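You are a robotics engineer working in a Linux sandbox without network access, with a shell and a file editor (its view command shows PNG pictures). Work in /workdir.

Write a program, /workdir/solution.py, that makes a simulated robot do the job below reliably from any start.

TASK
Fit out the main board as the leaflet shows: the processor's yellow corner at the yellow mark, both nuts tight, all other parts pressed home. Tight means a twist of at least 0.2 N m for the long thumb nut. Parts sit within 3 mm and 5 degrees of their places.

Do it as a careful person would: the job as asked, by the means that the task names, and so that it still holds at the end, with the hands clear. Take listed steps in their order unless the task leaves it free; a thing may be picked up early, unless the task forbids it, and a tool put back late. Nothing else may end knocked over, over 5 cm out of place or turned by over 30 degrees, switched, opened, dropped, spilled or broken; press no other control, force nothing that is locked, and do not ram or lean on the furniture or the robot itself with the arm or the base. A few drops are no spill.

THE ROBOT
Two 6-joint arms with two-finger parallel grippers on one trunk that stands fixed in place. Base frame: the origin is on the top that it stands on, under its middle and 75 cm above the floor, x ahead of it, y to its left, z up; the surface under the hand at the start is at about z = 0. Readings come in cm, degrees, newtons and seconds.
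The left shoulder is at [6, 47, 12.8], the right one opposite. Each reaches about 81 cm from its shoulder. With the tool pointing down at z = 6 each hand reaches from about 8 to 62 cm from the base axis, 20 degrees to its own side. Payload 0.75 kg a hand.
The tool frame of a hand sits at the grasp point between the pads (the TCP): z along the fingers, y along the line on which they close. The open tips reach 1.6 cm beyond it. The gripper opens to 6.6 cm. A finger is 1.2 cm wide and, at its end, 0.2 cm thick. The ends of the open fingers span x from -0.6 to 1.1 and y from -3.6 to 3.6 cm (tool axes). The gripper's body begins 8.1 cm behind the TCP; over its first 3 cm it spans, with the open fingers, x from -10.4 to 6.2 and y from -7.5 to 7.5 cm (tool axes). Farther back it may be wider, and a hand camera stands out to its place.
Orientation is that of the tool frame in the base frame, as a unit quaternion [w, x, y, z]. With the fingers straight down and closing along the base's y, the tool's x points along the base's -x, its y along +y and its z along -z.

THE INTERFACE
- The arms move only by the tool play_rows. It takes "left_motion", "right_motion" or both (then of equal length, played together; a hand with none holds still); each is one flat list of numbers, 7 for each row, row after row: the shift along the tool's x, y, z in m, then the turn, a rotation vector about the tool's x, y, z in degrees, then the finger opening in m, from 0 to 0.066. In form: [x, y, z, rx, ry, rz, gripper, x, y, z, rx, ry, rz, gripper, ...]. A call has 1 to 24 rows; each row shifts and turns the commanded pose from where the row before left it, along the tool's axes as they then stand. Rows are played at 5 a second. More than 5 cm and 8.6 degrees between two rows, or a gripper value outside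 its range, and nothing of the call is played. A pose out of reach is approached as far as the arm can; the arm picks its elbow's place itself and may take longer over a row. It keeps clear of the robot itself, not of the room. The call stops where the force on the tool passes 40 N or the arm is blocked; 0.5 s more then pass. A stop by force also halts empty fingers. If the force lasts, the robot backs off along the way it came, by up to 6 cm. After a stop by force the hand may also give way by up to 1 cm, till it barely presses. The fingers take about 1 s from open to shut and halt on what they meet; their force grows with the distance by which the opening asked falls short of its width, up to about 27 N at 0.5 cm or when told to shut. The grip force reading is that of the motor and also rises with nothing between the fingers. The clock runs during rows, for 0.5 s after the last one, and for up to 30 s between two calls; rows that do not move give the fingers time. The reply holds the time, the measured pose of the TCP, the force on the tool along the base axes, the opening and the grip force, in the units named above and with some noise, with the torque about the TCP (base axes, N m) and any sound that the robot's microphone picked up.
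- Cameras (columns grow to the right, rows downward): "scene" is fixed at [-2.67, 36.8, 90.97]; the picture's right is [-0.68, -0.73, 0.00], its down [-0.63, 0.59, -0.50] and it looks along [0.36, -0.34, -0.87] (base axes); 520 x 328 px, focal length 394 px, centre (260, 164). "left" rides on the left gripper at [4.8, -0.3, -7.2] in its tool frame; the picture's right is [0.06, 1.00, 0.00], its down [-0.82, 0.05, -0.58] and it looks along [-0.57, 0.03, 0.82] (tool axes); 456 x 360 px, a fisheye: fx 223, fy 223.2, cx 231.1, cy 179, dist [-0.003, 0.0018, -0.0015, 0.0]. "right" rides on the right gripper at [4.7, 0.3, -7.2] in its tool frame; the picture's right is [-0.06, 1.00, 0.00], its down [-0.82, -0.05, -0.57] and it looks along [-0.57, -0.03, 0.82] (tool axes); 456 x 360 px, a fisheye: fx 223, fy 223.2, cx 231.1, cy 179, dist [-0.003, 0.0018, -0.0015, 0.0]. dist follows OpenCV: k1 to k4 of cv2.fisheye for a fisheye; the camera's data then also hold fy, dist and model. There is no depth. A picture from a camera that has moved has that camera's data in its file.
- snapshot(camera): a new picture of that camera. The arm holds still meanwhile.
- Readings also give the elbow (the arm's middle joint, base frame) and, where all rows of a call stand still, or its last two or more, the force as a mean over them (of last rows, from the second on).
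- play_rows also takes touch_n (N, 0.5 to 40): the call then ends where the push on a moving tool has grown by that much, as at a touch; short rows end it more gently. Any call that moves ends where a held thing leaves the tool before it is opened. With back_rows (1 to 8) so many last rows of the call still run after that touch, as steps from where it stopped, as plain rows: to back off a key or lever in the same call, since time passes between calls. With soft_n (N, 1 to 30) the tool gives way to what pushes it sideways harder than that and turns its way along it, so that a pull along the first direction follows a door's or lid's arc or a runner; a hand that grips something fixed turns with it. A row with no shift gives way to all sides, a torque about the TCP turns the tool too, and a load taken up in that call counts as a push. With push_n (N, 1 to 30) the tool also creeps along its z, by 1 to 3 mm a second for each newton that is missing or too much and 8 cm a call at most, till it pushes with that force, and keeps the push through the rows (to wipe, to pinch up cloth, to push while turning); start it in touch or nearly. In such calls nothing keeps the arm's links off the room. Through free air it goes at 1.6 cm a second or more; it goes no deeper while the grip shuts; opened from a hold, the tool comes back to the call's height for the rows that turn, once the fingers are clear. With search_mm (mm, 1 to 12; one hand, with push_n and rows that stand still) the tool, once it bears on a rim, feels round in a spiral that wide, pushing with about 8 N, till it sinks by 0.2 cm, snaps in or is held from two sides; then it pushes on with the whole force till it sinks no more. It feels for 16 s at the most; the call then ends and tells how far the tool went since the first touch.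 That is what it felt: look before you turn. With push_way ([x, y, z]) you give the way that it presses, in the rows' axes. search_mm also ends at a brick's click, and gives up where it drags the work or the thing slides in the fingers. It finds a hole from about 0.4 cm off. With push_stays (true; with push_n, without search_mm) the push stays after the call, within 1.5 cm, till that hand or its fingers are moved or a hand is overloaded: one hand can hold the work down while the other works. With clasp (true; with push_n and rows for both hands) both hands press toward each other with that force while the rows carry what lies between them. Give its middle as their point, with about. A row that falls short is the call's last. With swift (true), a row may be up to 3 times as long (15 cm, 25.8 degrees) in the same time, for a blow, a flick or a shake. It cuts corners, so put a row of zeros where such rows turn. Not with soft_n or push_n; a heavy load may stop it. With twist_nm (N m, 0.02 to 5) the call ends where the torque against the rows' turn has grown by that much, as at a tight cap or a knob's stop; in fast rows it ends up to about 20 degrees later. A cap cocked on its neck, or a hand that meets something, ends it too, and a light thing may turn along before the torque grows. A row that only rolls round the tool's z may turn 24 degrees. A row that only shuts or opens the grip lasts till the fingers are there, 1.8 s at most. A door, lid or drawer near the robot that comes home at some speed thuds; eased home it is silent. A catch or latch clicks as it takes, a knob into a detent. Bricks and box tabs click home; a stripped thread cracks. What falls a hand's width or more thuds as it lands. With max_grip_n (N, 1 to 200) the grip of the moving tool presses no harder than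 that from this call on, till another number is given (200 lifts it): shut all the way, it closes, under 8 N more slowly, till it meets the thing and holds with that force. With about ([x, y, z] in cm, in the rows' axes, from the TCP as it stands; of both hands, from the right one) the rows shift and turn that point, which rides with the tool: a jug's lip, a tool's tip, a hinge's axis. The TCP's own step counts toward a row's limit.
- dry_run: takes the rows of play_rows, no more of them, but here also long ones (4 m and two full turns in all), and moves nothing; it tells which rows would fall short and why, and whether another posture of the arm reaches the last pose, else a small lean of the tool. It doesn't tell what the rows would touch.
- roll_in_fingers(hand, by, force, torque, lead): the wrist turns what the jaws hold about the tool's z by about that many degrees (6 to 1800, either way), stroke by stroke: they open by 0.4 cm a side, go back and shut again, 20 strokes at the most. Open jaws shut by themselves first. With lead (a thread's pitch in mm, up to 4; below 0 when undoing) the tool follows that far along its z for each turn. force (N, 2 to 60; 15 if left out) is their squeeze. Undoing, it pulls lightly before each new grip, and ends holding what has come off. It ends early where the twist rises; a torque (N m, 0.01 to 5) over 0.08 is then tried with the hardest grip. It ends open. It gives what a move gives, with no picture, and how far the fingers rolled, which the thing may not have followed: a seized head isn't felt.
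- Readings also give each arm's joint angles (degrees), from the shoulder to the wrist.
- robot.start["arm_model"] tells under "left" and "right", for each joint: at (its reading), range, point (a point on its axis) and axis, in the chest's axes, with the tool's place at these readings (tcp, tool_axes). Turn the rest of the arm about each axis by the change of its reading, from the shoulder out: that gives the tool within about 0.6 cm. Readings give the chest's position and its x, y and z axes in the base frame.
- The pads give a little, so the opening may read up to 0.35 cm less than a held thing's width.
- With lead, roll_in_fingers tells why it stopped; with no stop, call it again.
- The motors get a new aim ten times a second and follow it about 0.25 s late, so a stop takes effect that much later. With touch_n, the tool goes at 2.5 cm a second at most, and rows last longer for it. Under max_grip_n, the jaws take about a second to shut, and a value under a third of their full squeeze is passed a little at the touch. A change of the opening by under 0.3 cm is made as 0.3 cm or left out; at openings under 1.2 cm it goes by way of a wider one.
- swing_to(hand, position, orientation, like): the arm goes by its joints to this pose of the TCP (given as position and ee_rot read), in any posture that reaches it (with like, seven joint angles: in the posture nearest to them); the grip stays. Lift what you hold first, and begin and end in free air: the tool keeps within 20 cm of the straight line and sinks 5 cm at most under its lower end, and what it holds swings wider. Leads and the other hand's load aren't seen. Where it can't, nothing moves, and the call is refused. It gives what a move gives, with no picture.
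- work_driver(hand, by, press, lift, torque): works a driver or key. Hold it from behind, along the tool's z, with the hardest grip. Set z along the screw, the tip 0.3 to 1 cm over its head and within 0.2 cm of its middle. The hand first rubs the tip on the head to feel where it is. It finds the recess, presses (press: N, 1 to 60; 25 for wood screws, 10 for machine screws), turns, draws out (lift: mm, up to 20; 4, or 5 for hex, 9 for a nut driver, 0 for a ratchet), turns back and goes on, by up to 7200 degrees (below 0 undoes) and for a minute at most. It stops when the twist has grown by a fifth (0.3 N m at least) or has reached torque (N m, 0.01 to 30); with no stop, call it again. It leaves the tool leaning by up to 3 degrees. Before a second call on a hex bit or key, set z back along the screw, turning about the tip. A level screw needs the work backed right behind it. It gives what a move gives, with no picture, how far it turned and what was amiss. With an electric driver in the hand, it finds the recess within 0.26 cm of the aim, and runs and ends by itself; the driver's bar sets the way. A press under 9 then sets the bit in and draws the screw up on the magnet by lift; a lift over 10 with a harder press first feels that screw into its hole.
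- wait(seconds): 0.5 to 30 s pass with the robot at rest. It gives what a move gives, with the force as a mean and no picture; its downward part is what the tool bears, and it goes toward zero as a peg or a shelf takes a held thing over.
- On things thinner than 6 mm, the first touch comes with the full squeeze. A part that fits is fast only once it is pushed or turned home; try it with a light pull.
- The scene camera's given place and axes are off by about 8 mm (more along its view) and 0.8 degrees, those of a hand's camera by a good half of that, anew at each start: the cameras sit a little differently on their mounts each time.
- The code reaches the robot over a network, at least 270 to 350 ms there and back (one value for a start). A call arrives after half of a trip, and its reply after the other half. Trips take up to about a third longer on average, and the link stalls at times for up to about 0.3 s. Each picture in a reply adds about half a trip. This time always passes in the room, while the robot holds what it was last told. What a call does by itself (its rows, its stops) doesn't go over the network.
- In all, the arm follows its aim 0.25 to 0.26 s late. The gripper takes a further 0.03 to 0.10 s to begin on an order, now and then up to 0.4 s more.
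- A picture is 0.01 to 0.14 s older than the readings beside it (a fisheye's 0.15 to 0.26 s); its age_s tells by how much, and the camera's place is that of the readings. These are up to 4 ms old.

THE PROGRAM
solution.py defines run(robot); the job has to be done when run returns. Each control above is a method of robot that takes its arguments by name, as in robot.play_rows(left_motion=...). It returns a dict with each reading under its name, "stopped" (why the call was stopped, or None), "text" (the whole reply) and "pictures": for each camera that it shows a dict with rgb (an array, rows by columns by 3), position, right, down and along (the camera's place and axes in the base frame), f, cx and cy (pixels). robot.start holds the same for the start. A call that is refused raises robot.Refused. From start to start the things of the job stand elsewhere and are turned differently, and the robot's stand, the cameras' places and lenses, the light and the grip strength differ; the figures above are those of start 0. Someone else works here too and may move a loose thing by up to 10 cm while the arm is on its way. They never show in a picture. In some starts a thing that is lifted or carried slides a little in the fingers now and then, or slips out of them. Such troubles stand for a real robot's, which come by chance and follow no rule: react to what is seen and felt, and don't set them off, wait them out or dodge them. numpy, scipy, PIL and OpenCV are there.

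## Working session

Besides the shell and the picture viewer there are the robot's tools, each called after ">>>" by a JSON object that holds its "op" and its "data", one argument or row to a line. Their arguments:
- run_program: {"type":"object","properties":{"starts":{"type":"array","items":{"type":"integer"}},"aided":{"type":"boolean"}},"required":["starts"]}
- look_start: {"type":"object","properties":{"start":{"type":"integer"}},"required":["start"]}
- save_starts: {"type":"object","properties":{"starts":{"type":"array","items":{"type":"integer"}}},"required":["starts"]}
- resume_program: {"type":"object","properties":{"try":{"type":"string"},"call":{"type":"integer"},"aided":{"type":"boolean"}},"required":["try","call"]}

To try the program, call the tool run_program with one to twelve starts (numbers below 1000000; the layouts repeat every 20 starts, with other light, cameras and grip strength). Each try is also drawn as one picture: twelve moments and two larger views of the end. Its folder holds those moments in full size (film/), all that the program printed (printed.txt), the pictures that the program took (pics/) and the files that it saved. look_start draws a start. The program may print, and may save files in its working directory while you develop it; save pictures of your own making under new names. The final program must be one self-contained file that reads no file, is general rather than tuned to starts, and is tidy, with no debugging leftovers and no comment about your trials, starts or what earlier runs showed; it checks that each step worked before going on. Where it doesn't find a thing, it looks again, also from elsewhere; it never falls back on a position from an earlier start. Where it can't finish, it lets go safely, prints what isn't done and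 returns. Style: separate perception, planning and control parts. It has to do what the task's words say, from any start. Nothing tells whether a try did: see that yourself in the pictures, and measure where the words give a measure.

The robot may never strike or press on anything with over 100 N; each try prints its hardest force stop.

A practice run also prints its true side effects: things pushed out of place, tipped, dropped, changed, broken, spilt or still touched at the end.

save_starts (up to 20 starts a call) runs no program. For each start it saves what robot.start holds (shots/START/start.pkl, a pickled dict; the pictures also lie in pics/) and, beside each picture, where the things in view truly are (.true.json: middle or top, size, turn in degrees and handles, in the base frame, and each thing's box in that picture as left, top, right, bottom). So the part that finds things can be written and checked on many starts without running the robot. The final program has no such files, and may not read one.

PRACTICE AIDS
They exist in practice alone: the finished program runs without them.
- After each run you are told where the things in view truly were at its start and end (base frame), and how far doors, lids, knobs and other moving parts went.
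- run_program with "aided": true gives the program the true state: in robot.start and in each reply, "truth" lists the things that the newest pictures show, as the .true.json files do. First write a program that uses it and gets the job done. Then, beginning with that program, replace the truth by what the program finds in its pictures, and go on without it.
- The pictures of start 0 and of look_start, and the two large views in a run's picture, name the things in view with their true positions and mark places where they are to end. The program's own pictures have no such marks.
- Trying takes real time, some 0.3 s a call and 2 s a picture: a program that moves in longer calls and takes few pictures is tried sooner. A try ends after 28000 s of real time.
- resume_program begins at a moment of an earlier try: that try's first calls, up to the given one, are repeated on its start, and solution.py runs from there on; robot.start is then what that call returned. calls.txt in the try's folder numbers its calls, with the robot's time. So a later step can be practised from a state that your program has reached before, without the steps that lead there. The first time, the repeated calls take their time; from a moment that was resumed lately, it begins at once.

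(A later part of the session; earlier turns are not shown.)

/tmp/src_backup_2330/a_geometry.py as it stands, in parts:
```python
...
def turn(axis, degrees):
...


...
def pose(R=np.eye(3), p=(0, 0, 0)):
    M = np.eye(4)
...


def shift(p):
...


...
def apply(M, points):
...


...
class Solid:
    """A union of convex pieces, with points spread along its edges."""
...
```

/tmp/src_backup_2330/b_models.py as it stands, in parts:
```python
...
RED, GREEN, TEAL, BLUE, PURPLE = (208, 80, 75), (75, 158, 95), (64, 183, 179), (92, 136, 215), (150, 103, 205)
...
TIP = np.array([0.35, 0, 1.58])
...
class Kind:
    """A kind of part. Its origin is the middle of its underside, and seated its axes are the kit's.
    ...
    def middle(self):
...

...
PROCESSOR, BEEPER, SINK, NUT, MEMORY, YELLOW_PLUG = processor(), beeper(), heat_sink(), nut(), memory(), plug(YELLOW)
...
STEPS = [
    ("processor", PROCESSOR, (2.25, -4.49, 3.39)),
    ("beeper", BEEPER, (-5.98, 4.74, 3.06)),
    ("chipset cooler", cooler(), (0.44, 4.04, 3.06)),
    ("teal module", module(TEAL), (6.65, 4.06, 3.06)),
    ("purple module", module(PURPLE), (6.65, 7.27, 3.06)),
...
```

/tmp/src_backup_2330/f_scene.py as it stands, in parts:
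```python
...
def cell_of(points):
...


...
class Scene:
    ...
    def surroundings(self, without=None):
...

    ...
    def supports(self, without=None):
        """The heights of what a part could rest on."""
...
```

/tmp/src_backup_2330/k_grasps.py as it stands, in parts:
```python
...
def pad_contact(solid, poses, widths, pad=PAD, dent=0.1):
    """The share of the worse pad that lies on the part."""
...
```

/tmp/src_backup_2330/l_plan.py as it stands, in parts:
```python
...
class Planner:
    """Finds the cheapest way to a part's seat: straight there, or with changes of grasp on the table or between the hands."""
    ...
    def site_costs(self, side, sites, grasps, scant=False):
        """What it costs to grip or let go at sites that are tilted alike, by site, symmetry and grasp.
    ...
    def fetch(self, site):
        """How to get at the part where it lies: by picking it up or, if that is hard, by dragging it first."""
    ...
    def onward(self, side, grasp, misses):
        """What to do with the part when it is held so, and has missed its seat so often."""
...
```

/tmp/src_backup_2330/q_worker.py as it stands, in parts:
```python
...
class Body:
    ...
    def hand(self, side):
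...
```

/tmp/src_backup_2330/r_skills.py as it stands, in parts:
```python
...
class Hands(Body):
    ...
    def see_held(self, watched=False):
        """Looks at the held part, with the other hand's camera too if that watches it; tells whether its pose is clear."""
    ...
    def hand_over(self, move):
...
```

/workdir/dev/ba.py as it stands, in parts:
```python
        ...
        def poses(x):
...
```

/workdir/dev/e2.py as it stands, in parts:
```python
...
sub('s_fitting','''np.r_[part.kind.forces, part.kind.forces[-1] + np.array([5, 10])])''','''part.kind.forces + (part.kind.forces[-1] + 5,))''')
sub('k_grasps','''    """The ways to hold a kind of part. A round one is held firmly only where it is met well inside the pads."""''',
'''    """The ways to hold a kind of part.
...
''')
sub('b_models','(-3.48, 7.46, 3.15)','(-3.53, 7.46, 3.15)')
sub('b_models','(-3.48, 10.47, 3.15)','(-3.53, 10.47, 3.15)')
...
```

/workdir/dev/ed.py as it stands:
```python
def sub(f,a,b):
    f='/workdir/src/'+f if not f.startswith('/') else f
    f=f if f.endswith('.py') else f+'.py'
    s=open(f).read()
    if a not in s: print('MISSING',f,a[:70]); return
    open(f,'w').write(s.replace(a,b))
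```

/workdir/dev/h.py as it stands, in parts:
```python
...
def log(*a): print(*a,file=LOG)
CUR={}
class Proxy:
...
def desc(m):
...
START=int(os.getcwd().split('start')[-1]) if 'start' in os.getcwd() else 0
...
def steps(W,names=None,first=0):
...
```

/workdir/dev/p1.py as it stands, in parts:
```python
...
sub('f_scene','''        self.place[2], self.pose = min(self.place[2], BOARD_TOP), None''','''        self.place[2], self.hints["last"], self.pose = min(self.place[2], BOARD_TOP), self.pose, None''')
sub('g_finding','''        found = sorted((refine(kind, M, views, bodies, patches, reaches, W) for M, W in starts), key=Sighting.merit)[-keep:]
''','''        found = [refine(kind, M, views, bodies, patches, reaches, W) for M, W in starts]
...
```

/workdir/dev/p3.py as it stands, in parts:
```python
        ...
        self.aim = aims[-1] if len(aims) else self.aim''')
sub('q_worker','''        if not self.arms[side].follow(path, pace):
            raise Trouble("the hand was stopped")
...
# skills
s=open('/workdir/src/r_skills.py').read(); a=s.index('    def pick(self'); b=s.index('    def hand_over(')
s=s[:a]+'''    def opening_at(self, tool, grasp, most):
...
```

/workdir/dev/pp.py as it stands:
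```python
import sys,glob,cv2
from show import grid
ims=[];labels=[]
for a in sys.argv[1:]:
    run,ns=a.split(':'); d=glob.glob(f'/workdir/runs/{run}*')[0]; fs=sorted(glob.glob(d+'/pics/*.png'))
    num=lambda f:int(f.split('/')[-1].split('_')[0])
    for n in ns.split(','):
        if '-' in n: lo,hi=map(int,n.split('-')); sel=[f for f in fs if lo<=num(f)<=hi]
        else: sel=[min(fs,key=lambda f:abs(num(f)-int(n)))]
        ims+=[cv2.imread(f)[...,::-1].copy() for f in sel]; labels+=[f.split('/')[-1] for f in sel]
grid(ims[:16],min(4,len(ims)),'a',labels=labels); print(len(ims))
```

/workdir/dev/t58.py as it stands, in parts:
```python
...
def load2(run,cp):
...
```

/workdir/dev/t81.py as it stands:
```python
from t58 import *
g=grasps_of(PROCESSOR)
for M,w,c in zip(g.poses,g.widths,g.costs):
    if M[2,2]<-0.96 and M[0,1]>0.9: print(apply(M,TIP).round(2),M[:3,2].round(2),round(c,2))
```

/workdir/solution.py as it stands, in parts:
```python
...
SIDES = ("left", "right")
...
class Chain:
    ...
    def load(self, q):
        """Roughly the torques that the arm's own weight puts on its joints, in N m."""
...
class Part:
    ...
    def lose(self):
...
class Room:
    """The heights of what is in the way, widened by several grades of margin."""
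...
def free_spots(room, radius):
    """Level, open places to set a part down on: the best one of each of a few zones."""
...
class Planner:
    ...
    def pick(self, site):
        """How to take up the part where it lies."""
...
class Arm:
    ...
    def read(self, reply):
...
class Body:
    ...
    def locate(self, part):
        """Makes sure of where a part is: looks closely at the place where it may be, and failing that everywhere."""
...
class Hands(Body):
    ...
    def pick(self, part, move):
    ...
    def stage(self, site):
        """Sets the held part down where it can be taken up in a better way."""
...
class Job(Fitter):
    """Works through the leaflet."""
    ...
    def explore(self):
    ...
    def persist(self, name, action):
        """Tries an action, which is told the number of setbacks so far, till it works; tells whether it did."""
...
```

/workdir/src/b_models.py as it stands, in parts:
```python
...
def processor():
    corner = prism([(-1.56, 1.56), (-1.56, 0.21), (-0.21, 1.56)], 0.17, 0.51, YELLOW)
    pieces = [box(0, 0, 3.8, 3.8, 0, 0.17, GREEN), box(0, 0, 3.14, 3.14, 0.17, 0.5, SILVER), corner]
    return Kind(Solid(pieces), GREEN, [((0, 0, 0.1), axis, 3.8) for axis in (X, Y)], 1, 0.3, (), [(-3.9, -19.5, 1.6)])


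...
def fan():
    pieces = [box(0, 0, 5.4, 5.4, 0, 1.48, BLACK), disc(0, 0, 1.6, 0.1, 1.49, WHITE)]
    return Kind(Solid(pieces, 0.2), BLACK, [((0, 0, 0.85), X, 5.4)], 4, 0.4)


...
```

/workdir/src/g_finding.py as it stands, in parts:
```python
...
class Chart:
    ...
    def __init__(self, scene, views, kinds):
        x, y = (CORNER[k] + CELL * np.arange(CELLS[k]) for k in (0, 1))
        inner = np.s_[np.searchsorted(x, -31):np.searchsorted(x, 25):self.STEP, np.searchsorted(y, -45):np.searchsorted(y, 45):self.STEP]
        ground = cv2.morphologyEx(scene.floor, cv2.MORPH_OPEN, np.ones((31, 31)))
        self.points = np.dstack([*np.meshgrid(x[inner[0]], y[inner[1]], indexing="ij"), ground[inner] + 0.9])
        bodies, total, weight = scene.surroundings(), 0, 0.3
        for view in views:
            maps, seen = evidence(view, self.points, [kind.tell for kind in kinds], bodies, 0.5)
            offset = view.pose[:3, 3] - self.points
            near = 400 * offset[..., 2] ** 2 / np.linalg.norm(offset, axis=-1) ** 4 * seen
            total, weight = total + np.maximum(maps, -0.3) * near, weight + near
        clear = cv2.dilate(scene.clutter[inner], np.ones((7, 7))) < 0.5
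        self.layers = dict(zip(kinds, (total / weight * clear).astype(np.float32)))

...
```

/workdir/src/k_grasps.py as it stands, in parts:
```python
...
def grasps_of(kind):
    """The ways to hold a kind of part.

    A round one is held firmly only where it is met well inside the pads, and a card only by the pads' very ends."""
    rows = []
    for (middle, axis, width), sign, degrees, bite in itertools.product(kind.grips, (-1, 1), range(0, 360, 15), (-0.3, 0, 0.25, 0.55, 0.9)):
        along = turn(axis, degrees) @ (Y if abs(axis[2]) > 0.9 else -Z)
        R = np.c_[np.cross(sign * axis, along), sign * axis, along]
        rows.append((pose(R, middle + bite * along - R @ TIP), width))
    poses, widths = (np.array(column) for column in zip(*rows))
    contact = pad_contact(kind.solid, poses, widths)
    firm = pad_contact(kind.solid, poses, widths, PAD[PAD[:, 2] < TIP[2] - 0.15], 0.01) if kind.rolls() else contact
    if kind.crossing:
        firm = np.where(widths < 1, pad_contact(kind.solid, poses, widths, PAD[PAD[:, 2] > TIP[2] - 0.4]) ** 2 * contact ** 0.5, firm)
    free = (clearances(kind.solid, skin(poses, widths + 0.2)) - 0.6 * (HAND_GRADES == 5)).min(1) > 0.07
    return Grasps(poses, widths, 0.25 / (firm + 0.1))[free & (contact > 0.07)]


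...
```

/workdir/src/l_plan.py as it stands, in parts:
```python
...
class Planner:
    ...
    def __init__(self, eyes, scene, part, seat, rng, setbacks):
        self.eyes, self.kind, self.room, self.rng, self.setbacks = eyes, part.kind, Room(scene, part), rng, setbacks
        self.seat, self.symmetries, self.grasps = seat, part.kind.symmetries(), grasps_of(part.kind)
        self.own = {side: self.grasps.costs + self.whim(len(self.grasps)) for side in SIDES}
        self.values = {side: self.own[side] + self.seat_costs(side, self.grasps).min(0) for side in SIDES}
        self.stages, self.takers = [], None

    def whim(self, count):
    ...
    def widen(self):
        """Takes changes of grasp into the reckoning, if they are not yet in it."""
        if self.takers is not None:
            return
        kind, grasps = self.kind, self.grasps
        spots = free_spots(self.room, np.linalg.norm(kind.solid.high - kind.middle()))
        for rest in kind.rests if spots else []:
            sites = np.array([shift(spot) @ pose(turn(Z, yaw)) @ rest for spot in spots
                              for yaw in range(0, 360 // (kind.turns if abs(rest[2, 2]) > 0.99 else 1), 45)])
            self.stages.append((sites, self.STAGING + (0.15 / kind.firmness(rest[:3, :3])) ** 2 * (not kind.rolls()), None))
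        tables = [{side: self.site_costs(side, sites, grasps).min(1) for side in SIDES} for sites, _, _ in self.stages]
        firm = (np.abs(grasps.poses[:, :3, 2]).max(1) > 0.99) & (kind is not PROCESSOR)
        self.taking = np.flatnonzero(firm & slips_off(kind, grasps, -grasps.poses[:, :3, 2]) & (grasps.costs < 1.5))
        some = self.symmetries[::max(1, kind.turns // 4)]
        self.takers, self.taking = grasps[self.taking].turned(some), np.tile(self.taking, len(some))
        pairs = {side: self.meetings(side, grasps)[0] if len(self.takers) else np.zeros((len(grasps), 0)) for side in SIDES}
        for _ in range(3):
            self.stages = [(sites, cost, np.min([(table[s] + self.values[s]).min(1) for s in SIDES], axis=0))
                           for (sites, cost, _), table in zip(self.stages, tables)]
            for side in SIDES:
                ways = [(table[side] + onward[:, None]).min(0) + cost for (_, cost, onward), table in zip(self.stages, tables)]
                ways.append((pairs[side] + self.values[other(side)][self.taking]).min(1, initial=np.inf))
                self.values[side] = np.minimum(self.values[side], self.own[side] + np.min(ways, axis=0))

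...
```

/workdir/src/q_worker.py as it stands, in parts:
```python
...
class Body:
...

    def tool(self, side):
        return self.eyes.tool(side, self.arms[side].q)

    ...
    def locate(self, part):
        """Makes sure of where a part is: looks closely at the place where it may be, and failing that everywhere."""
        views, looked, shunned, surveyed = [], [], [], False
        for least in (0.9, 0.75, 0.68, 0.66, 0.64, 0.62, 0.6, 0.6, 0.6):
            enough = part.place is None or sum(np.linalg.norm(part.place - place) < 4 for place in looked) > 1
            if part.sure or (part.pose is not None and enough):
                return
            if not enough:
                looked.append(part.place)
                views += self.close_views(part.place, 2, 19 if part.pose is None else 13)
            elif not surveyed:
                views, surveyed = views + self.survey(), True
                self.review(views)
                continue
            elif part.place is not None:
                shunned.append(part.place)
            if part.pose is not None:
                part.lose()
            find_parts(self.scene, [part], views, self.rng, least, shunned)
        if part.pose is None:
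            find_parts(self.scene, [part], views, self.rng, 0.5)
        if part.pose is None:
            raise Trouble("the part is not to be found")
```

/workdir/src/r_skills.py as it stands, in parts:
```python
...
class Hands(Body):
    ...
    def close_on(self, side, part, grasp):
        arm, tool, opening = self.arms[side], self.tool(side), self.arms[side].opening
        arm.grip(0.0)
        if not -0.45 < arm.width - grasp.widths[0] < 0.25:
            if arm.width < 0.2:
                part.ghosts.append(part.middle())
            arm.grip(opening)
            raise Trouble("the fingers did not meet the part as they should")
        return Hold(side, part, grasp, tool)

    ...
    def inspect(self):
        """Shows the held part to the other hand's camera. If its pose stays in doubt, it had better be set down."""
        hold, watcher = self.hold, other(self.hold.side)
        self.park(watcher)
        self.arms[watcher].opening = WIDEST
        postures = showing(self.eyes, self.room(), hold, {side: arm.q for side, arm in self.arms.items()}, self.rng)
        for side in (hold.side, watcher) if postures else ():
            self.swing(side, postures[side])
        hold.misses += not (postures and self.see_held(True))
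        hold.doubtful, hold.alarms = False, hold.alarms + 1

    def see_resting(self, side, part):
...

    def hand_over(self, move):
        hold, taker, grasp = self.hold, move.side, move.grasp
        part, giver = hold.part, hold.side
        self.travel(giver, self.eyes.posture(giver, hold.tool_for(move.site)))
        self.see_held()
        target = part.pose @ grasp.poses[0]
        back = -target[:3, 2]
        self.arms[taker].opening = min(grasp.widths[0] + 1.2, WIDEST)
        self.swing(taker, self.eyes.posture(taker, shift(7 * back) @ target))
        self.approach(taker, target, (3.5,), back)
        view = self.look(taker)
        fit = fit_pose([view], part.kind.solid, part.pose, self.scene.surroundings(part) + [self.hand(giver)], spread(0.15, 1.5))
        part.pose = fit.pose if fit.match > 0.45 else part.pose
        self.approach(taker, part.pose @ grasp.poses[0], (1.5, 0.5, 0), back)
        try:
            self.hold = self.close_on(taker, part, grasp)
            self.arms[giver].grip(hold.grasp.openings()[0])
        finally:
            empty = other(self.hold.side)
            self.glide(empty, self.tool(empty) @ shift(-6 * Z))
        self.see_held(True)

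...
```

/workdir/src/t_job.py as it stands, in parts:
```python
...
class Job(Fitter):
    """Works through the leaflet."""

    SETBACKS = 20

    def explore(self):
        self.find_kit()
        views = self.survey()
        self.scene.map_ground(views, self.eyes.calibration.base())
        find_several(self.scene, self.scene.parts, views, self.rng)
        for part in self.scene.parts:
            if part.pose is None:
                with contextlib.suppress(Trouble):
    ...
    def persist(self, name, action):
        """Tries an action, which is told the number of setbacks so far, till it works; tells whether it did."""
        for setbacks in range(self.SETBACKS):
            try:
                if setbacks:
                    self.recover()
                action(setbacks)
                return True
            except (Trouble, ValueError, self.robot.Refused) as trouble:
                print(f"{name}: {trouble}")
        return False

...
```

```bash
cd /workdir/dev; cp -r ../src /tmp/src_backup_0410; cat > e90.py <<'EOF'
from ed import sub
sub('b_models','''    return Kind(Solid(pieces), GREEN, [((0, 0, 0.1), axis, 3.8) for axis in (X, Y)], 1, 0.3, (), [(-3.9, -19.5, 1.6)])''',
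'''    grips = [((0, 0, 0.08), X, 3.8), ((0, 0, 0.08), Y, 3.8), ((0, 0, 0.25), Z, 0.5)]
    return Kind(Solid(pieces), GREEN, grips, 1, 0.3, (), [(-3.9, -19.5, 1.6)])''')
sub('b_models','''[((0, 0, 0.85), X, 5.4)], 4, 0.4)''','''[((0, 0, 0.85), X, 5.4)], 4, 0.4, (14, 21, 27))''')
sub('k_grasps','''    A round one is held firmly only where it is met well inside the pads, and a card only by the pads' very ends."""''',
'''    A round one is held firmly only where it is met well inside the pads, the processor only if the tips reach past its thin rim,
    and a card only by the pads' very ends."""''')
sub('k_grasps','''    if kind.crossing:
        firm =''','''    if kind is PROCESSOR:
        firm = pad_contact(kind.solid, poses @ shift(-0.2 * Z), widths)
    if kind.crossing:
        firm =''')
sub('l_plan','''        firm = (np.abs(grasps.poses[:, :3, 2]).max(1) > 0.99) & (kind is not PROCESSOR)
''','''        firm = np.abs(grasps.poses[:, :3, 2]).max(1) > 0.99
''')
sub('l_plan','''        tables = [{side: self.site_costs(side, sites''','''        if kind is PROCESSOR:
            self.stages.append((np.array([self.mat @ pose(turn(Z, yaw), kind.packed[0]) for yaw in range(0, 360, 90)]), self.STAGING, None))
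        tables = [{side: self.site_costs(side, sites''')
sub('l_plan','''        self.stages, self.takers = [], None
''','''        self.mat, self.stages, self.takers = scene.mat, [], None
''')
sub('l_plan','''        """Takes changes of grasp into the reckoning, if they are not yet in it."""''',
'''        """Takes changes of grasp into the reckoning, if they are not yet in it. The processor may also go back on its holder."""''')
sub('r_skills','if not -0.45 < arm.width','if not -0.37 < arm.width')
sub('r_skills','''    def hand_over(self, move):
''','''    def hand_over(self, move):
        """Passes the held part to the other hand. The processor is then to be set down, as its yellow corner may not have shown yet."""
''')
sub('r_skills','''        self.see_held(True)

    def recover''','''        self.hold.misses = 3 * (part.kind is PROCESSOR)
        self.see_held(True)

    def recover''')
sub('q_worker','''                looked.append(part.place)
''','''                part.place[2] = max(part.place[2], self.scene.supports(part)[cell_of(part.place)])
                looked.append(part.place)
''')
sub('g_finding','''        bodies, total, weight = scene.surroundings(), 0, 0.3
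''','''        bodies, total, weight = scene.surroundings(), np.zeros((len(kinds), *self.points.shape[:2])), 0.3
''')
sub('t_job','''    SETBACKS = 20
''','''    SETBACKS, PATIENCE = 20, 2000
''')
sub('t_job','''        """Tries an action, which is told the number of setbacks so far, till it works; tells whether it did."""
        for setbacks in range(self.SETBACKS):
''','''        """Tries an action, which is told the number of setbacks so far, till it works or its time is up; tells whether it worked."""
        deadline = self.clock() + self.PATIENCE
        for setbacks in itertools.takewhile(lambda _: self.clock() < deadline, range(self.SETBACKS)):
''')
sub('q_worker','''    def tool(self, side):
''','''    def clock(self):
        return max(arm.reply["time_s"] for arm in self.arms.values())

    def tool(self, side):
''')
EOF
python3 e90.py; python3 t81.py | head -5; cat > t83.py <<'EOF'
from t58 import *
import copy
def chain(W,part,seat,setb=0):
    t=time.time(); P=Planner(W.eyes,W.scene,part,seat,W.rng,setb); m=P.fetch(part.pose); out=['at %s up %s'%(part.middle().round(1),part.pose[2,:3].round(1))]; mis=0
    for _ in range(8):
        if m is None: out.append('NONE'); break
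        out.append(desc(m)+' tip%s z%s'%(apply(m.grasp.poses[0],TIP).round(2),m.grasp.poses[0][:3,2].round(1)))
        if m.action=='seat': break
        if m.action in('pick','hand over'): m=P.onward(m.side,m.grasp,3*(m.action!='pick'))
        else: m=P.fetch(m.site)
    print('%.0fs'%(time.time()-t),'\n    '.join(out))
W,v=load2('031_start50',0); part=W.scene.parts[0]; seat=shift(STEPS[0][2]); M0=part.pose
chain(W,part,seat)
for p,yaw,flip in (((-1.5,-15.2,0.8),20,1),((-22,-15,0),50,1),((-1.5,-15.2,0.8),20,0),((2.2,-4.5,3.7),10,1)):
    part.pose=shift(p)@pose(turn(Z,yaw))@(pose(turn(X,180),(0,0,0.51)) if flip else np.eye(4)); chain(W,part,seat)
EOF
python3 t83.py
```

```text
[0.   0.   0.08] [ 0.  0. -1.] 2.5
[ 0.    0.   -0.17] [ 0.  0. -1.] 1.25
[ 0.    0.   -0.47] [ 0.  0. -1.] 1.25
[ 0.    0.   -0.82] [ 0.  0. -1.] 0.83
[0.   0.   0.08] [ 0.    0.26 -0.97] 2.5
1s at [ -3.9 -19.5   1.9] up [-0. -0.  1.]
    pick r w3.8 t2 c2.4 tip[ 0.    0.   -0.17] z[ 0.  0. -1.]
    seat r w3.8 t0 c1.1 tip[ 0.    0.   -0.17] z[ 0.  0. -1.]
3s at [ -1.5 -15.2   1.1] up [ 0.  0. -1.]
    pick r w3.8 t0 c10.7 tip[0.   0.   0.33] z[0. 0. 1.]
    hand  l w0.5 t45 c9.3 tip[0.   0.   0.25] z[-0. -1.  0.]
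    hand  r w3.8 t45 c5.7 tip[ 0.    0.   -0.17] z[ 0.  0. -1.]
    stage r w3.8 t0 c4.4 @-3.9,-19.5 up[0.0, 0.0, 1.0] tip[ 0.    0.   -0.17] z[ 0.  0. -1.]
    pick r w3.8 t0 c2.3 tip[ 0.    0.   -0.17] z[ 0.  0. -1.]
    seat r w3.8 t0 c1.1 tip[ 0.    0.   -0.17] z[ 0.  0. -1.]
3s at [-22.  -15.    0.3] up [ 0.  0. -1.]
    pick r w3.8 t15 c11.5 tip[ 0.   -0.06  0.32] z[ 0.  -0.3  1. ]
    hand  l w0.5 t53 c9.5 tip[0.   0.   0.25] z[0. 1. 0.]
    hand  r w3.8 t45 c5.9 tip[ 0.    0.   -0.17] z[ 0.  0. -1.]
    stage r w3.8 t0 c4.4 @-3.9,-19.5 up[0.0, 0.0, 1.0] tip[ 0.    0.   -0.17] z[ 0.  0. -1.]
    pick r w3.8 t0 c2.4 tip[ 0.    0.   -0.17] z[ 0.  0. -1.]
    seat r w3.8 t0 c1.1 tip[ 0.    0.   -0.17] z[ 0.  0. -1.]
0s at [ -1.5 -15.2   1.1] up [0. 0. 1.]
    pick r w3.8 t0 c3.9 tip[0.   0.   0.08] z[ 0.  0. -1.]
    seat r w3.8 t0 c0.9 tip[0.   0.   0.08] z[ 0.  0. -1.]
3s at [ 2.2 -4.5  4. ] up [ 0.  0. -1.]
    pick l w3.8 t60lo c9.5 tip[-0.26  0.   -0.07] z[0.9 0.  0.5]
    hand  r w3.8 t60 c5.9 tip[ 0.    0.   -0.17] z[ 0.  0. -1.]
    stage r w3.8 t0 c4.4 @-3.9,-19.5 up[0.0, 0.0, 1.0] tip[ 0.    0.   -0.17] z[ 0.  0. -1.]
    pick r w3.8 t0 c2.4 tip[ 0.    0.   -0.17] z[ 0.  0. -1.]
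    seat r w3.8 t0 c1.1 tip[ 0.    0.   -0.17] z[ 0.  0. -1.]
```

>>> {"op": "save_starts", "data": {
  "starts": [210]
}}

```text
shots/210: start.pkl, pics/000_scene.true.json, pics/000_right.true.json, pics/000_left.true.json
```

```bash
cd /workdir/dev; cat st.py eng.py | cut -c1-200 | head -40; cat > res210.py <<'EOF'
import sys; sys.path.insert(0,'/workdir/dev')
from h import *
@guarded
def run(robot):
    saved=pickle.load(open('/workdir/shots/210/start.pkl','rb'))
    r=robot.play_rows(right_motion=[0,0,0,0,0,0,0.066]*6)
    P=Proxy(robot); P.start={**saved,**r,'pictures':saved['pictures']}
    W=Job(P); CUR['W']=W; W.SETBACKS=6
    W.explore(); steps(W,[0])
    log('END',W.robot.n,W.robot.t,time.strftime('%H:%M:%S'))
EOF
cat > flip.py <<'EOF'
import sys; sys.path.insert(0,'/workdir/dev')
from h import *
@guarded
def run(robot):
    W=Job(Proxy(robot)); CUR['W']=W; W.SETBACKS=6
    W.explore(); part=W.scene.parts[0]; CUR['part']=part
    log('STEP 99 flip call',W.robot.n,'t',W.robot.t)
    spots=free_spots(Room(W.scene,part),3); spot=spots[START%len(spots)]
    seat=shift(spot)@pose(turn(Z,START*37))@pose(turn(X,180),(0,0,0.51))
    def flip(setbacks):
        for _ in range(10):
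            if not W.hold:
                W.locate(part)
                if part.pose[2,2]<-0.9: return
            P=Planner(W.eyes,W.scene,part,seat,W.rng,setbacks)
            m=P.onward(W.hold.side,W.hold.grasp,0) if W.hold else P.pick(part.pose)
            if m.action=='pick': W.pick(part,m)
            elif m.action=='hand over': W.hand_over(m)
            else: W.stage(m.site)
    W.persist('flip',flip)
    if part.pose is not None: part.lose(); part.hints={}
    for i in (0,9,12): steps(W,[i])
    log('END',W.robot.n,W.robot.t,time.strftime('%H:%M:%S'))
EOF
cp res210.py ../solution.py
```

```text
"""pickling of program state, kinds by reference"""
from tp import *
import copyreg,eng
KINDS=[k for _,k,_ in STEPS]
def kind_at(i): return KINDS[i]
copyreg.pickle(Kind,lambda k:(kind_at,(KINDS.index(k),)))
def lens_of(f,c,k,shape): return Lens(dict(f=f[0],fy=f[1],cx=c[0],cy=c[1],dist=k[:-1][::-1],rgb=np.zeros(shape)))
copyreg.pickle(Lens,lambda L:(lens_of,(L.f,L.c,L.k,(L.height,L.width))))
"""exec the src pieces into this namespace, plus dev helpers"""
import glob as _g, pickle, sys, time, os
os.environ.setdefault('OPENBLAS_NUM_THREADS','1'); os.environ.setdefault('OMP_NUM_THREADS','1')
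for _f in sorted(_g.glob('/workdir/src/[a-z]_*.py')): exec(compile(open(_f).read(),_f,'exec'))
sys.path.insert(0,'/workdir/dev')
from show import grid, load, snaps
np.set_printoptions(precision=3,suppress=True,linewidth=170)
def overlay(view,bodies,others=[],scale=3,centre=None,half=60,cols=[(255,0,0),(0,255,0),(255,0,255),(0,255,255)]):
    im=np.clip(view.rgb*view.gain,0,255).astype(np.uint8); o=np.zeros(2)
    if centre is not None:
        c=view.project(np.array(centre,float)) if len(centre)==3 else np.array(centre); o=np.round(c)-half
        im=cv2.warpAffine(im,np.array([[1,0,-o[0]],[0,1,-o[1]]],float),(2*half,2*half))
    im=cv2.resize(im,None,fx=scale,fy=scale,interpolation=cv2.INTER_CUBIC)
    for k,(s,M) in enumerate(bodies):
        e=visible_edges(view,s,M,others+[b for j,b in enumerate(bodies) if j!=k]); uv=(view.project(apply(M,s.points[e.index]))-o+0.5)*scale-0.5
        for u,v in np.round(uv).astype(int):
            if 0<=u<im.shape[1]-1 and 0<=v<im.shape[0]-1: im[v:v+1+(scale>2),u:u+1+(scale>2)]=cols[k%len(cols)]
    return im
def fit_shape(build,P,obs,free,iters=(3,2,2,1.5,1.5),sig=0.1,pose_info=None,spacing=0.15):
    """obs: list of [views, M, others]; poses refined too. P dict is updated."""
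    P0=dict(P)
    for reach in iters:
        S=Solid(build(P),spacing); D=[]
        for k in free:
            c=np.vstack([p.corners for p in build({**P,k:P[k]+0.001})]); d=(c-S.corners)/0.001
            D.append(d[S.ends[:,0]]*(1-S.share)+d[S.ends[:,1]]*S.share)
        D=np.array(D); n=len(free); H=np.eye(n)/sig**2; g=np.array([P0[k]-P[k] for k in free])/sig**2; rs=[]
        for ob in obs:
            views,M,others=ob[:3]
            if pose_info is not None: M=ob[1]=fit_pose(views,S,M,others,pose_info,(reach,reach)).pose
            Hl=np.zeros((n+6,n+6)); gl=np.zeros(n+6)
            for v in views:
```

>>> {"op": "resume_program", "data": {
  "try": "034_start210",
  "call": 54,
  "aided": true
}}

```text
start 210: the program ran to its end; ended at 181 s after 31 calls; force stops 0; side effects: none; picture: runs/036_start210/film.png
truly, at the start (base frame, cm): processor middle [33.6, -16.5, 1.9], turned -90.0 degrees; heat sink middle [47.8, -22.0, 2.3], turned -90.0 degrees; processor fan middle [33.9, -27.2, 1.6], turned -123.0 degrees; long thumb nut middle [40.0, -14.5, 2.7], turned -90.0 degrees; blue memory module middle [28.0, -22.0, 2.6], turned -90.0 degrees; long thumb nut middle [38.8, -19.8, 1.8], turned 71.0 degrees; blue memory module middle [23.4, -22.0, 2.6], turned -90.0 degrees; green network card middle [53.0, 35.0, 1.3], turned 25.0 degrees; red sound card middle [34.4, 27.5, 1.6], turned 124.0 degrees; chipset cooler middle [54.3, 15.2, 1.2], turned 83.0 degrees; black beeper middle [44.4, 24.4, 1.5], turned -29.0 degrees; orange firmware module middle [43.9, 32.2, 1.7], turned 90.0 degrees; purple security module middle [53.4, 27.6, 0.8], turned 11.0 degrees; teal flash module middle [29.8, 19.4, 1.5], turned -132.0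 degrees; yellow loopback plug middle [19.2, 13.3, 1.1], turned -40.0 degrees; yellow loopback plug middle [21.9, 16.8, 1.4], turned -136.0 degrees
truly, at the end (base frame, cm): processor middle [37.2, -12.8, 1.1], turned 90.0 degrees; heat sink middle [47.8, -22.0, 2.3], turned -90.0 degrees; processor fan middle [33.9, -27.2, 1.6], turned -123.0 degrees; long thumb nut middle [40.0, -14.5, 2.7], turned -90.0 degrees; blue memory module middle [28.0, -22.0, 2.6], turned -90.0 degrees; long thumb nut middle [38.8, -19.8, 1.8], turned 71.0 degrees; blue memory module middle [23.4, -22.0, 2.6], turned -90.0 degrees; green network card middle [53.0, 35.0, 1.3], turned 25.0 degrees; red sound card middle [34.4, 27.5, 1.6], turned 124.0 degrees; chipset cooler middle [54.3, 15.2, 1.2], turned 83.0 degrees; black beeper middle [44.4, 24.4, 1.5], turned -29.0 degrees; orange firmware module middle [43.9, 32.2, 1.7], turned 90.0 degrees; purple security module middle [53.4, 27.6, 0.8], turned 11.0 degrees; teal flash module middle [29.8, 19.4, 1.5], turned -132.0 degrees; yellow loopback plug middle [19.2, 13.3, 1.1], turned -40.0 degrees; yellow loopback plug middle [21.9, 16.8, 1.4], turned -136.0 degrees
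  r = _umath_linalg.det(a, signature=signature)
```

```bash
cd /workdir/dev; cat ../runs/036_start210/log.txt | cut -c1-200 | tail -30
```

```text
    try: f(robot)
         ~^^^^^^^
  File "solution.py", line 9, in run
    W.explore(); steps(W,[0])
    ~~~~~~~~~^^
  File "/workdir/src/t_job.py", line 32, in explore
    views = self.survey()
  File "/workdir/src/q_worker.py", line 151, in survey
    view = self.eyes.develop(side, picture, arm.width, self.scene.kit, self.scene.bodies(), wary=True)
  File "/workdir/src/e_calibration.py", line 240, in develop
    fit = locate_camera(view, kit, calibration.doubt(side, q), bodies + GROUND)
  File "/workdir/src/e_calibration.py", line 161, in locate_camera
    fit = fit_pose([view], solid, start, others, information, reaches, prior=eye)
  File "/workdir/src/d_camera.py", line 170, in fit_pose
    step, H = robust_step(J, offsets, weights, 0.35 * reach, information, difference(prior, M))
                                                                          ~~~~~~~~~~^^^^^^^^^^
  File "/workdir/src/a_geometry.py", line 83, in difference
    return np.r_[A[:3, 3] - B[:3, 3], rotvec(A[:3, :3] @ B[:3, :3].T)]
                                      ~~~~~~^^^^^^^^^^^^^^^^^^^^^^^^^
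  File "/workdir/src/a_geometry.py", line 44, in rotvec
    return Rotation.from_matrix(R[:3, :3]).as_rotvec()
           ~~~~~~~~~~~~~~~~~~~~^^^^^^^^^^^
  File "scipy/spatial/transform/_rotation.pyx", line 1159, in scipy.spatial.transform._rotation.Rotation.from_matrix
    u, s, vh = gufunc(a, signature=signature)
               ~~~~~~^^^^^^^^^^^^^^^^^^^^^^^^
    raise LinAlgError("SVD did not converge")
numpy.linalg.LinAlgError: SVD did not converge
```

```bash
cd /workdir/dev; head -12 ../runs/036_start210/log.txt | cut -c1-250; cat ../src/c_kinematics.py; sed -n 195,272p ../src/e_calibration.py
```

```text
Traceback (most recent call last):
  File "/workdir/dev/h.py", line 125, in run
    try: f(robot)
         ~^^^^^^^
  File "solution.py", line 9, in run
    W.explore(); steps(W,[0])
    ~~~~~~~~~^^
  File "/workdir/src/t_job.py", line 32, in explore
    views = self.survey()
  File "/workdir/src/q_worker.py", line 151, in survey
    view = self.eyes.develop(side, picture, arm.width, self.scene.kit, self.scene.bodies(), wary=True)
  File "/workdir/src/e_calibration.py", line 240, in develop
# ======================================================================================
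# The arms' kinematics
# ======================================================================================

SIDES = ("left", "right")
MOVING_JOINTS = [0, 1, 3, 4, 5, 6]
DOWN = np.diag([-1.0, 1.0, -1.0])


def other(side):
    return SIDES[1 - SIDES.index(side)]


def about(axis, angles):
    """Rotation matrices about coordinate axis 0, 1 or 2, for an array of angles."""
    R = np.zeros(np.shape(angles) + (3, 3))
    i, j = (axis + 1) % 3, (axis + 2) % 3
    R[..., axis, axis] = 1
    R[..., i, i] = R[..., j, j] = np.cos(angles)
    R[..., j, i] = np.sin(angles)
    R[..., i, j] = -np.sin(angles)
    return R


class Chain:
    """One arm as its motors read it, in the base frame. All methods take arrays of postures or poses."""

    FLANGE = turn(Y, 90)
    OUTPOSTS = np.array([(0, 0, 1.5), (0, -4, -2), (0, 4, -2), (0, -7, -9), (0, 7, -9), (6, 0, -8.5), (-11, 0, -11), (0, 0, -14), (0, 0, -20)])

    def __init__(self, model, chest):
        at, ranges, points, axes = (np.array(model[k], float)[MOVING_JOINTS] for k in ("at", "range", "point", "axis"))
        self.low, self.high = np.radians(ranges.T)
        self.shoulder = points[1] + chest
        upper = points[2] - points[1]
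        self.upper = np.linalg.norm(upper)
        self.rake = np.arctan2(upper @ np.cross(axes[1], Z), upper[2]) - np.radians(at[1])
        self.fore = np.linalg.norm(points[4] - points[2])
        self.hand = np.linalg.norm(model["tcp"] - points[4])

    def links(self, q):
        """Elbow, wrist, the forearm's and the wrist's axes and the tool's pose."""
        q = np.moveaxis(np.asarray(q, float), -1, 0)
        waist = about(2, q[0])
        elbow = self.shoulder + self.upper * (waist @ about(1, q[1] + self.rake))[..., 2]
        forearm = waist @ about(1, q[1] + q[2] - np.pi / 2) @ about(0, q[3])
        wrist = elbow + self.fore * forearm[..., 0]
        M = np.zeros(q.shape[1:] + (4, 4))
        M[..., :3, :3] = forearm @ about(1, q[4]) @ about(0, q[5]) @ self.FLANGE
        M[..., :3, 3], M[..., 3, 3] = wrist + self.hand * M[..., :3, 2], 1
        return elbow, wrist, waist, forearm, M

    def forward(self, q):
        return self.links(q)[-1]

    def inverse(self, M):
        """The posture with the elbow up and the wrist bent down; out of reach the elbow is NaN."""
        w = M[..., :3, 3] - self.hand * M[..., :3, 2] - self.shoulder
        out, span = np.hypot(w[..., 0], w[..., 1]), np.linalg.norm(w, axis=-1)
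        with np.errstate(invalid="ignore"):
            raised = np.arccos((self.upper ** 2 + span ** 2 - self.fore ** 2) / (2 * self.upper * span))
            bend = np.arccos((span ** 2 - self.upper ** 2 - self.fore ** 2) / (2 * self.upper * self.fore))
        q0 = np.arctan2(w[..., 1], w[..., 0])
        q1 = np.arctan2(out, w[..., 2]) - raised - self.rake
        q2 = bend + self.rake
        R = np.swapaxes(about(2, q0) @ about(1, q1 + q2 - np.pi / 2), -1, -2) @ M[..., :3, :3] @ self.FLANGE.T
        q3, q5 = np.arctan2(R[..., 1, 0], -R[..., 2, 0]), np.arctan2(R[..., 0, 1], R[..., 0, 2])
        return np.stack([q0, q1, q2, q3, np.arccos(np.clip(R[..., 0, 0], -1, 1)), q5], -1)

    def margin(self, q):
        """About how many degrees a posture keeps from the joints' ends, a stretched elbow, a straight wrist and the arm itself."""
        low = np.maximum(self.low, np.radians([-77, -90, 26, -100, 12, -180]))
        high = np.minimum(self.high, np.radians([77, 90, 170, 100, 180, 180]))
        margin = np.array(np.degrees(np.nan_to_num(np.minimum(q - low, high - q), nan=-1.0).min(-1)))
        folded = (margin > 0) & (q[..., 2] > np.radians(125))
        elbow, _, _, _, M = self.links(q[folded])
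        points = self.OUTPOSTS @ np.swapaxes(M[:, :3, :3], 1, 2) + M[:, None, :3, 3] - self.shoulder
        upper = (elbow - self.shoulder)[:, None] / self.upper
        along = (points * upper).sum(-1, keepdims=True).clip(0, self.upper)
        gaps = np.minimum(np.linalg.norm(points - along * upper, axis=-1) - 7.5, np.linalg.norm(points + 11 * Z, axis=-1) - 14.5)
        margin[folded] = np.minimum(margin[folded], 3 * gaps.min(1, initial=99))
        return margin

    def load(self, q):
        """Roughly the torques that the arm's own weight puts on its joints, in N m."""
        elbow, wrist, waist, forearm, M = self.links(q)
        hand = M[..., :3, 3] - 11 * M[..., :3, 2] - 0.8 * M[..., :3, 0]
        masses = [(1, 0.8, (self.shoulder + elbow) / 2), (2, 0.75, (elbow + wrist) / 2), (5, 0.8, hand)]
        joints = [(self.shoulder, waist[..., 2]), (self.shoulder, waist[..., 1]), (elbow, waist[..., 1]),
                  (wrist, forearm[..., 0]), (wrist, forearm[..., 1]), (wrist, M[..., :3, 2])]
        return np.stack([sum((np.cross(centre - point, -0.098 * mass * Z) * axis).sum(-1)
                             for last, mass, centre in masses if last >= j)
                         for j, (point, axis) in enumerate(joints)], -1)
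        lens = self.lenses[side]
        view = View(np.array(picture["rgb"], np.uint8), lens, self.calibration.mount(side), lens.usable)
        fit = locate_camera(view, Solid(finger_pieces(opening, FINGER[:2]), 0.1), np.linalg.inv(spread(0.3, 0.5)), [])
        if fit.support > 0.45:
            self.calibration.learn(side, None, fit.pose, fit.information)

    def raw_view(self, side, picture, opening):
        lens, mount = self.lenses[side], self.calibration.mount(side)
        coarse = lens.grid[::2, ::2]
        hits = cast([(Solid(finger_pieces(opening), 100), np.eye(4))], mount[:3, 3], coarse.reshape(-1, 3) @ mount[:3, :3].T)
        fingers = cv2.resize((hits.body == 0).reshape(coarse.shape[:2]).astype(np.uint8), (lens.width, lens.height))
        free = lens.usable & (cv2.dilate(fingers, np.ones((7, 7))) == 0)
        return View(np.array(picture["rgb"], np.uint8), lens, self.calibration.camera(side, self.readings(side, picture)), free)

    def find_stand(self, side, picture, opening):
        """Looks for the kit with nothing known of its place; tells whether it was found."""
        calibration, found = self.calibration, []
        calibration.stand = np.eye(4)
        for kit in find_kit(self.raw_view(side, picture, opening)):
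            calibration.stand = inv(kit)
            view = self.raw_view(side, picture, opening)
            found.append((locate_camera(view, KIT, calibration.doubt(side, self.readings(side, picture)), GROUND), inv(kit)))
        fit, calibration.stand = max(found, key=lambda f: f[0].support)
        return fit.support > 0.5 and fit.count > 300

    def board_shift(self, side, picture, opening, bodies):
        """How the board has been pushed about on its mat, if a picture shows that it has."""
        view = self.raw_view(side, picture, opening)
        if view.distance(BOARD_TOP * Z) > 24:
            return None

        def fit(x, y, cm, reaches):
            return fit_pose([view], BOARD, shift((x, y, 0)), bodies + GROUND, spread([cm, cm, 0.02], [0.05, 0.05, 4 * cm]), reaches)

        stay = fit(0, 0, 0.003, (2,))
        starts = [0] if stay.support > 0.45 else np.arange(-1, 2) if stay.support > 0.25 else np.arange(-2, 3)
        move = max((fit(x, y, 0.2, (10, 8, 6, 4, 3, 2, 2)) for x in starts for y in starts), key=lambda found: found.support)
        if move.count > 420 and move.support > max(stay.support + 0.1, 0.5):
            return pose(turn(Z, np.degrees(rotvec(move.pose)[2])), move.pose[:3, 3] * [1, 1, 0])
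        return None

    def develop(self, side, picture, opening, kit, bodies, learn=True, wary=False):
        """The view that a picture gives; bodies are the parts that may hide the kit. wary: the calibration may be far off."""
        calibration, q = self.calibration, self.readings(side, picture)
        view = self.raw_view(side, picture, opening)
        fit = locate_camera(view, kit, calibration.doubt(side, q), bodies + GROUND)
        if wary and fit.support < 0.55:
            wide = locate_camera(view, kit, calibration.doubt(side, q) + np.linalg.inv(spread(0.7, 1.5)), bodies + GROUND)
            fit = wide if wide.count > 300 and wide.support > max(fit.support + 0.08, 0.45) else fit
        view.located = fit.support > 0.45 and fit.count > 150
        if view.located:
            if learn:
                calibration.learn(side, q, fit.pose, fit.information)
            model, W = calibration.camera(side, q), np.linalg.inv(calibration.doubt(side, q))
            view.pose = nudge(model, np.linalg.solve(W + fit.information, fit.information @ difference(fit.pose, model)))
        self.trims[side] = view.pose @ inv(calibration.camera(side, q))
        self.balance(side, view, [(kit, np.eye(4))] + bodies + GROUND)
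        return view

    def balance(self, side, view, bodies):
        """Scales the picture's colours so that mat, table and board have their known ones."""
        rays, seen = view.lens.grid[::7, ::7][view.free[::7, ::7]], view.rgb[::7, ::7][view.free[::7, ::7]]
        rays = rays @ view.pose[:3, :3].T
        hits = cast(bodies, view.pose[:3, 3], rays)
        places = view.pose[:3, 3] + rays * hits.depth[:, None]
        usable = (hits.normal[:, 2] > 0.9) & (np.abs(places[:, :2] - [-6, 0]) < [24, 37]).all(1) & (seen.max(1) < 253)
        for surfaces in ([MAT], [MAT, TABLE, LAMINATE]):
            chosen = usable & (hits.colour[:, None] == np.array(surfaces)).all(2).any(1)
            if chosen.sum() > 120:
                self.gains[side] = np.median(hits.colour[chosen] / (seen[chosen] + 0.5), axis=0)
                break
        view.gain = self.gains[side].astype(np.float32)

    def tool(self, side, q):
        return self.trims[side] @ self.calibration.tool(side, q)

    def posture(self, side, M):
        return self.calibration.posture(side, inv(self.trims[side]) @ M)
```

```bash
cd /workdir/dev; cat ../runs/036_start210/calls.txt | tail -32 | tr '\n' ';'; ls ../runs/036_start210/pics/*.png | tail -16 | xargs -n1 basename | tr '\n' ' '; sed -n 160,194p ../src/e_calibration.py; python3 pp.py 036_start210:60-200
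```

```text
54 124.6 s snapshot;55 126.8 s play_rows;56 127.9 s swing_to;57 129.0 s swing_to;58 133.2 s play_rows;59 135.9 s play_rows;60 136.2 s snapshot;61 140.4 s play_rows;62 140.7 s snapshot;63 143.6 s play_rows;64 143.9 s snapshot;65 147.1 s play_rows;66 147.4 s snapshot;67 149.7 s play_rows;68 150.0 s snapshot;69 152.8 s play_rows;70 153.1 s snapshot;71 155.8 s play_rows;72 156.1 s snapshot;73 158.4 s play_rows;74 158.8 s snapshot;75 161.8 s play_rows;76 162.1 s snapshot;77 165.8 s play_rows;78 166.1 s snapshot;79 169.0 s play_rows;80 169.3 s snapshot;81 172.8 s play_rows;82 177.3 s play_rows;83 177.6 s snapshot;84 180.6 s play_rows;85 180.9 s snapshot;068_right.png 076_left.png 078_left.png 081_left.png 083_left.png 085_left.png 088_left.png 090_left.png 092_left.png 095_left.png 097_left.png 099_left.png 103_right.png 105_right.png     for start in starts:
        fit = fit_pose([view], solid, start, others, information, reaches, prior=eye)
        if best is None or fit.support > best.support:
            best = fit
        if best.support > 0.6:
            break
    return Fit(inv(best.pose) @ guess, lever.T @ best.information @ lever, best.count, best.support)


def read_pose(reply, side):
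    w, x, y, z = reply[side + "_ee_rot"]
    return pose(Rotation.from_quat([x, y, z, w]).as_matrix(), reply[side + "_position"])


def read_camera(picture):
    axes = np.c_[picture["right"], picture["down"], picture["along"]]
    return pose(Rotation.from_matrix(axes).as_matrix(), picture["position"])


class Eyes:
    """Turns the hands' pictures into views with true poses and even colours, and keeps the calibration up to date."""

    def __init__(self, start, chains):
        pictures = start["pictures"]
        self.lenses = {side: Lens(pictures[side]) for side in SIDES}
        mounts = {side: inv(read_pose(start, side)) @ read_camera(pictures[side]) for side in SIDES}
        self.calibration = Calibration(chains, mounts)
        self.gains = {side: np.ones(3) for side in SIDES}
        self.trims = {side: np.eye(4) for side in SIDES}

    def readings(self, side, picture):
        return self.calibration.chains[side].inverse(read_camera(picture) @ inv(self.calibration.mounts[side]))

    def see_fingers(self, side, picture, opening):
        """Learns from the sight of the empty fingers how the camera sits on the hand."""
14
```

```bash
cd /workdir/dev; python3 - <<'EOF'
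s=open('res210.py').read()
s=s.replace("    P=Proxy(robot); P.start={**saved,**r,'pictures':saved['pictures']}\n","    r=robot.wait(seconds=1.0); pics={s:robot.snapshot(camera=s)['pictures'][s] for s in SIDES}\n    P=Proxy(robot); P.start={**saved,**r,'pictures':pics}\n")
open('res210.py','w').write(s)
EOF
cp res210.py ../solution.py
```

```text
(no output)
```

>>> {"op": "resume_program", "data": {
  "try": "034_start210",
  "call": 54,
  "aided": true
}}

```text
start 210: the program ran to its end; ended at 801 s after 270 calls; force stops 0; side effects: none; picture: runs/037_start210/film.png
truly, at the start (base frame, cm): processor middle [33.6, -16.5, 1.9], turned -90.0 degrees; heat sink middle [47.8, -22.0, 2.3], turned -90.0 degrees; processor fan middle [33.9, -27.2, 1.6], turned -123.0 degrees; long thumb nut middle [40.0, -14.5, 2.7], turned -90.0 degrees; blue memory module middle [28.0, -22.0, 2.6], turned -90.0 degrees; long thumb nut middle [38.8, -19.8, 1.8], turned 71.0 degrees; blue memory module middle [23.4, -22.0, 2.6], turned -90.0 degrees; green network card middle [53.0, 35.0, 1.3], turned 25.0 degrees; red sound card middle [34.4, 27.5, 1.6], turned 124.0 degrees; chipset cooler middle [54.3, 15.2, 1.2], turned 83.0 degrees; black beeper middle [44.4, 24.4, 1.5], turned -29.0 degrees; orange firmware module middle [43.9, 32.2, 1.7], turned 90.0 degrees; purple security module middle [53.4, 27.6, 0.8], turned 11.0 degrees; teal flash module middle [29.8, 19.4, 1.5], turned -132.0 degrees; yellow loopback plug middle [19.2, 13.3, 1.1], turned -40.0 degrees; yellow loopback plug middle [21.9, 16.8, 1.4], turned -136.0 degrees
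truly, at the end (base frame, cm): processor middle [37.9, -2.3, 3.9], turned -65.0 degrees; heat sink middle [47.8, -22.0, 2.3], turned -90.0 degrees; processor fan middle [33.9, -27.2, 1.6], turned -123.0 degrees; long thumb nut middle [39.9, -14.5, 2.7], turned -84.0 degrees; blue memory module middle [28.0, -22.0, 2.6], turned -90.0 degrees; long thumb nut middle [38.8, -19.8, 1.8], turned 71.0 degrees; blue memory module middle [23.4, -22.0, 2.6], turned -90.0 degrees; green network card middle [53.0, 35.0, 1.3], turned 25.0 degrees; red sound card middle [34.4, 27.5, 1.6], turned 124.0 degrees; chipset cooler middle [54.3, 15.2, 1.2], turned 83.0 degrees; black beeper middle [44.4, 24.4, 1.5], turned -29.0 degrees; orange firmware module middle [43.9, 32.2, 1.7], turned 90.0 degrees; purple security module middle [53.4, 27.6, 0.8], turned 11.0 degrees; teal flash module middle [29.8, 19.4, 1.5], turned -132.0 degrees; yellow loopback plug middle [19.2, 13.3, 1.1], turned -40.0 degrees; yellow loopback plug middle [21.9, 16.8, 1.4], turned -136.0 degrees
```

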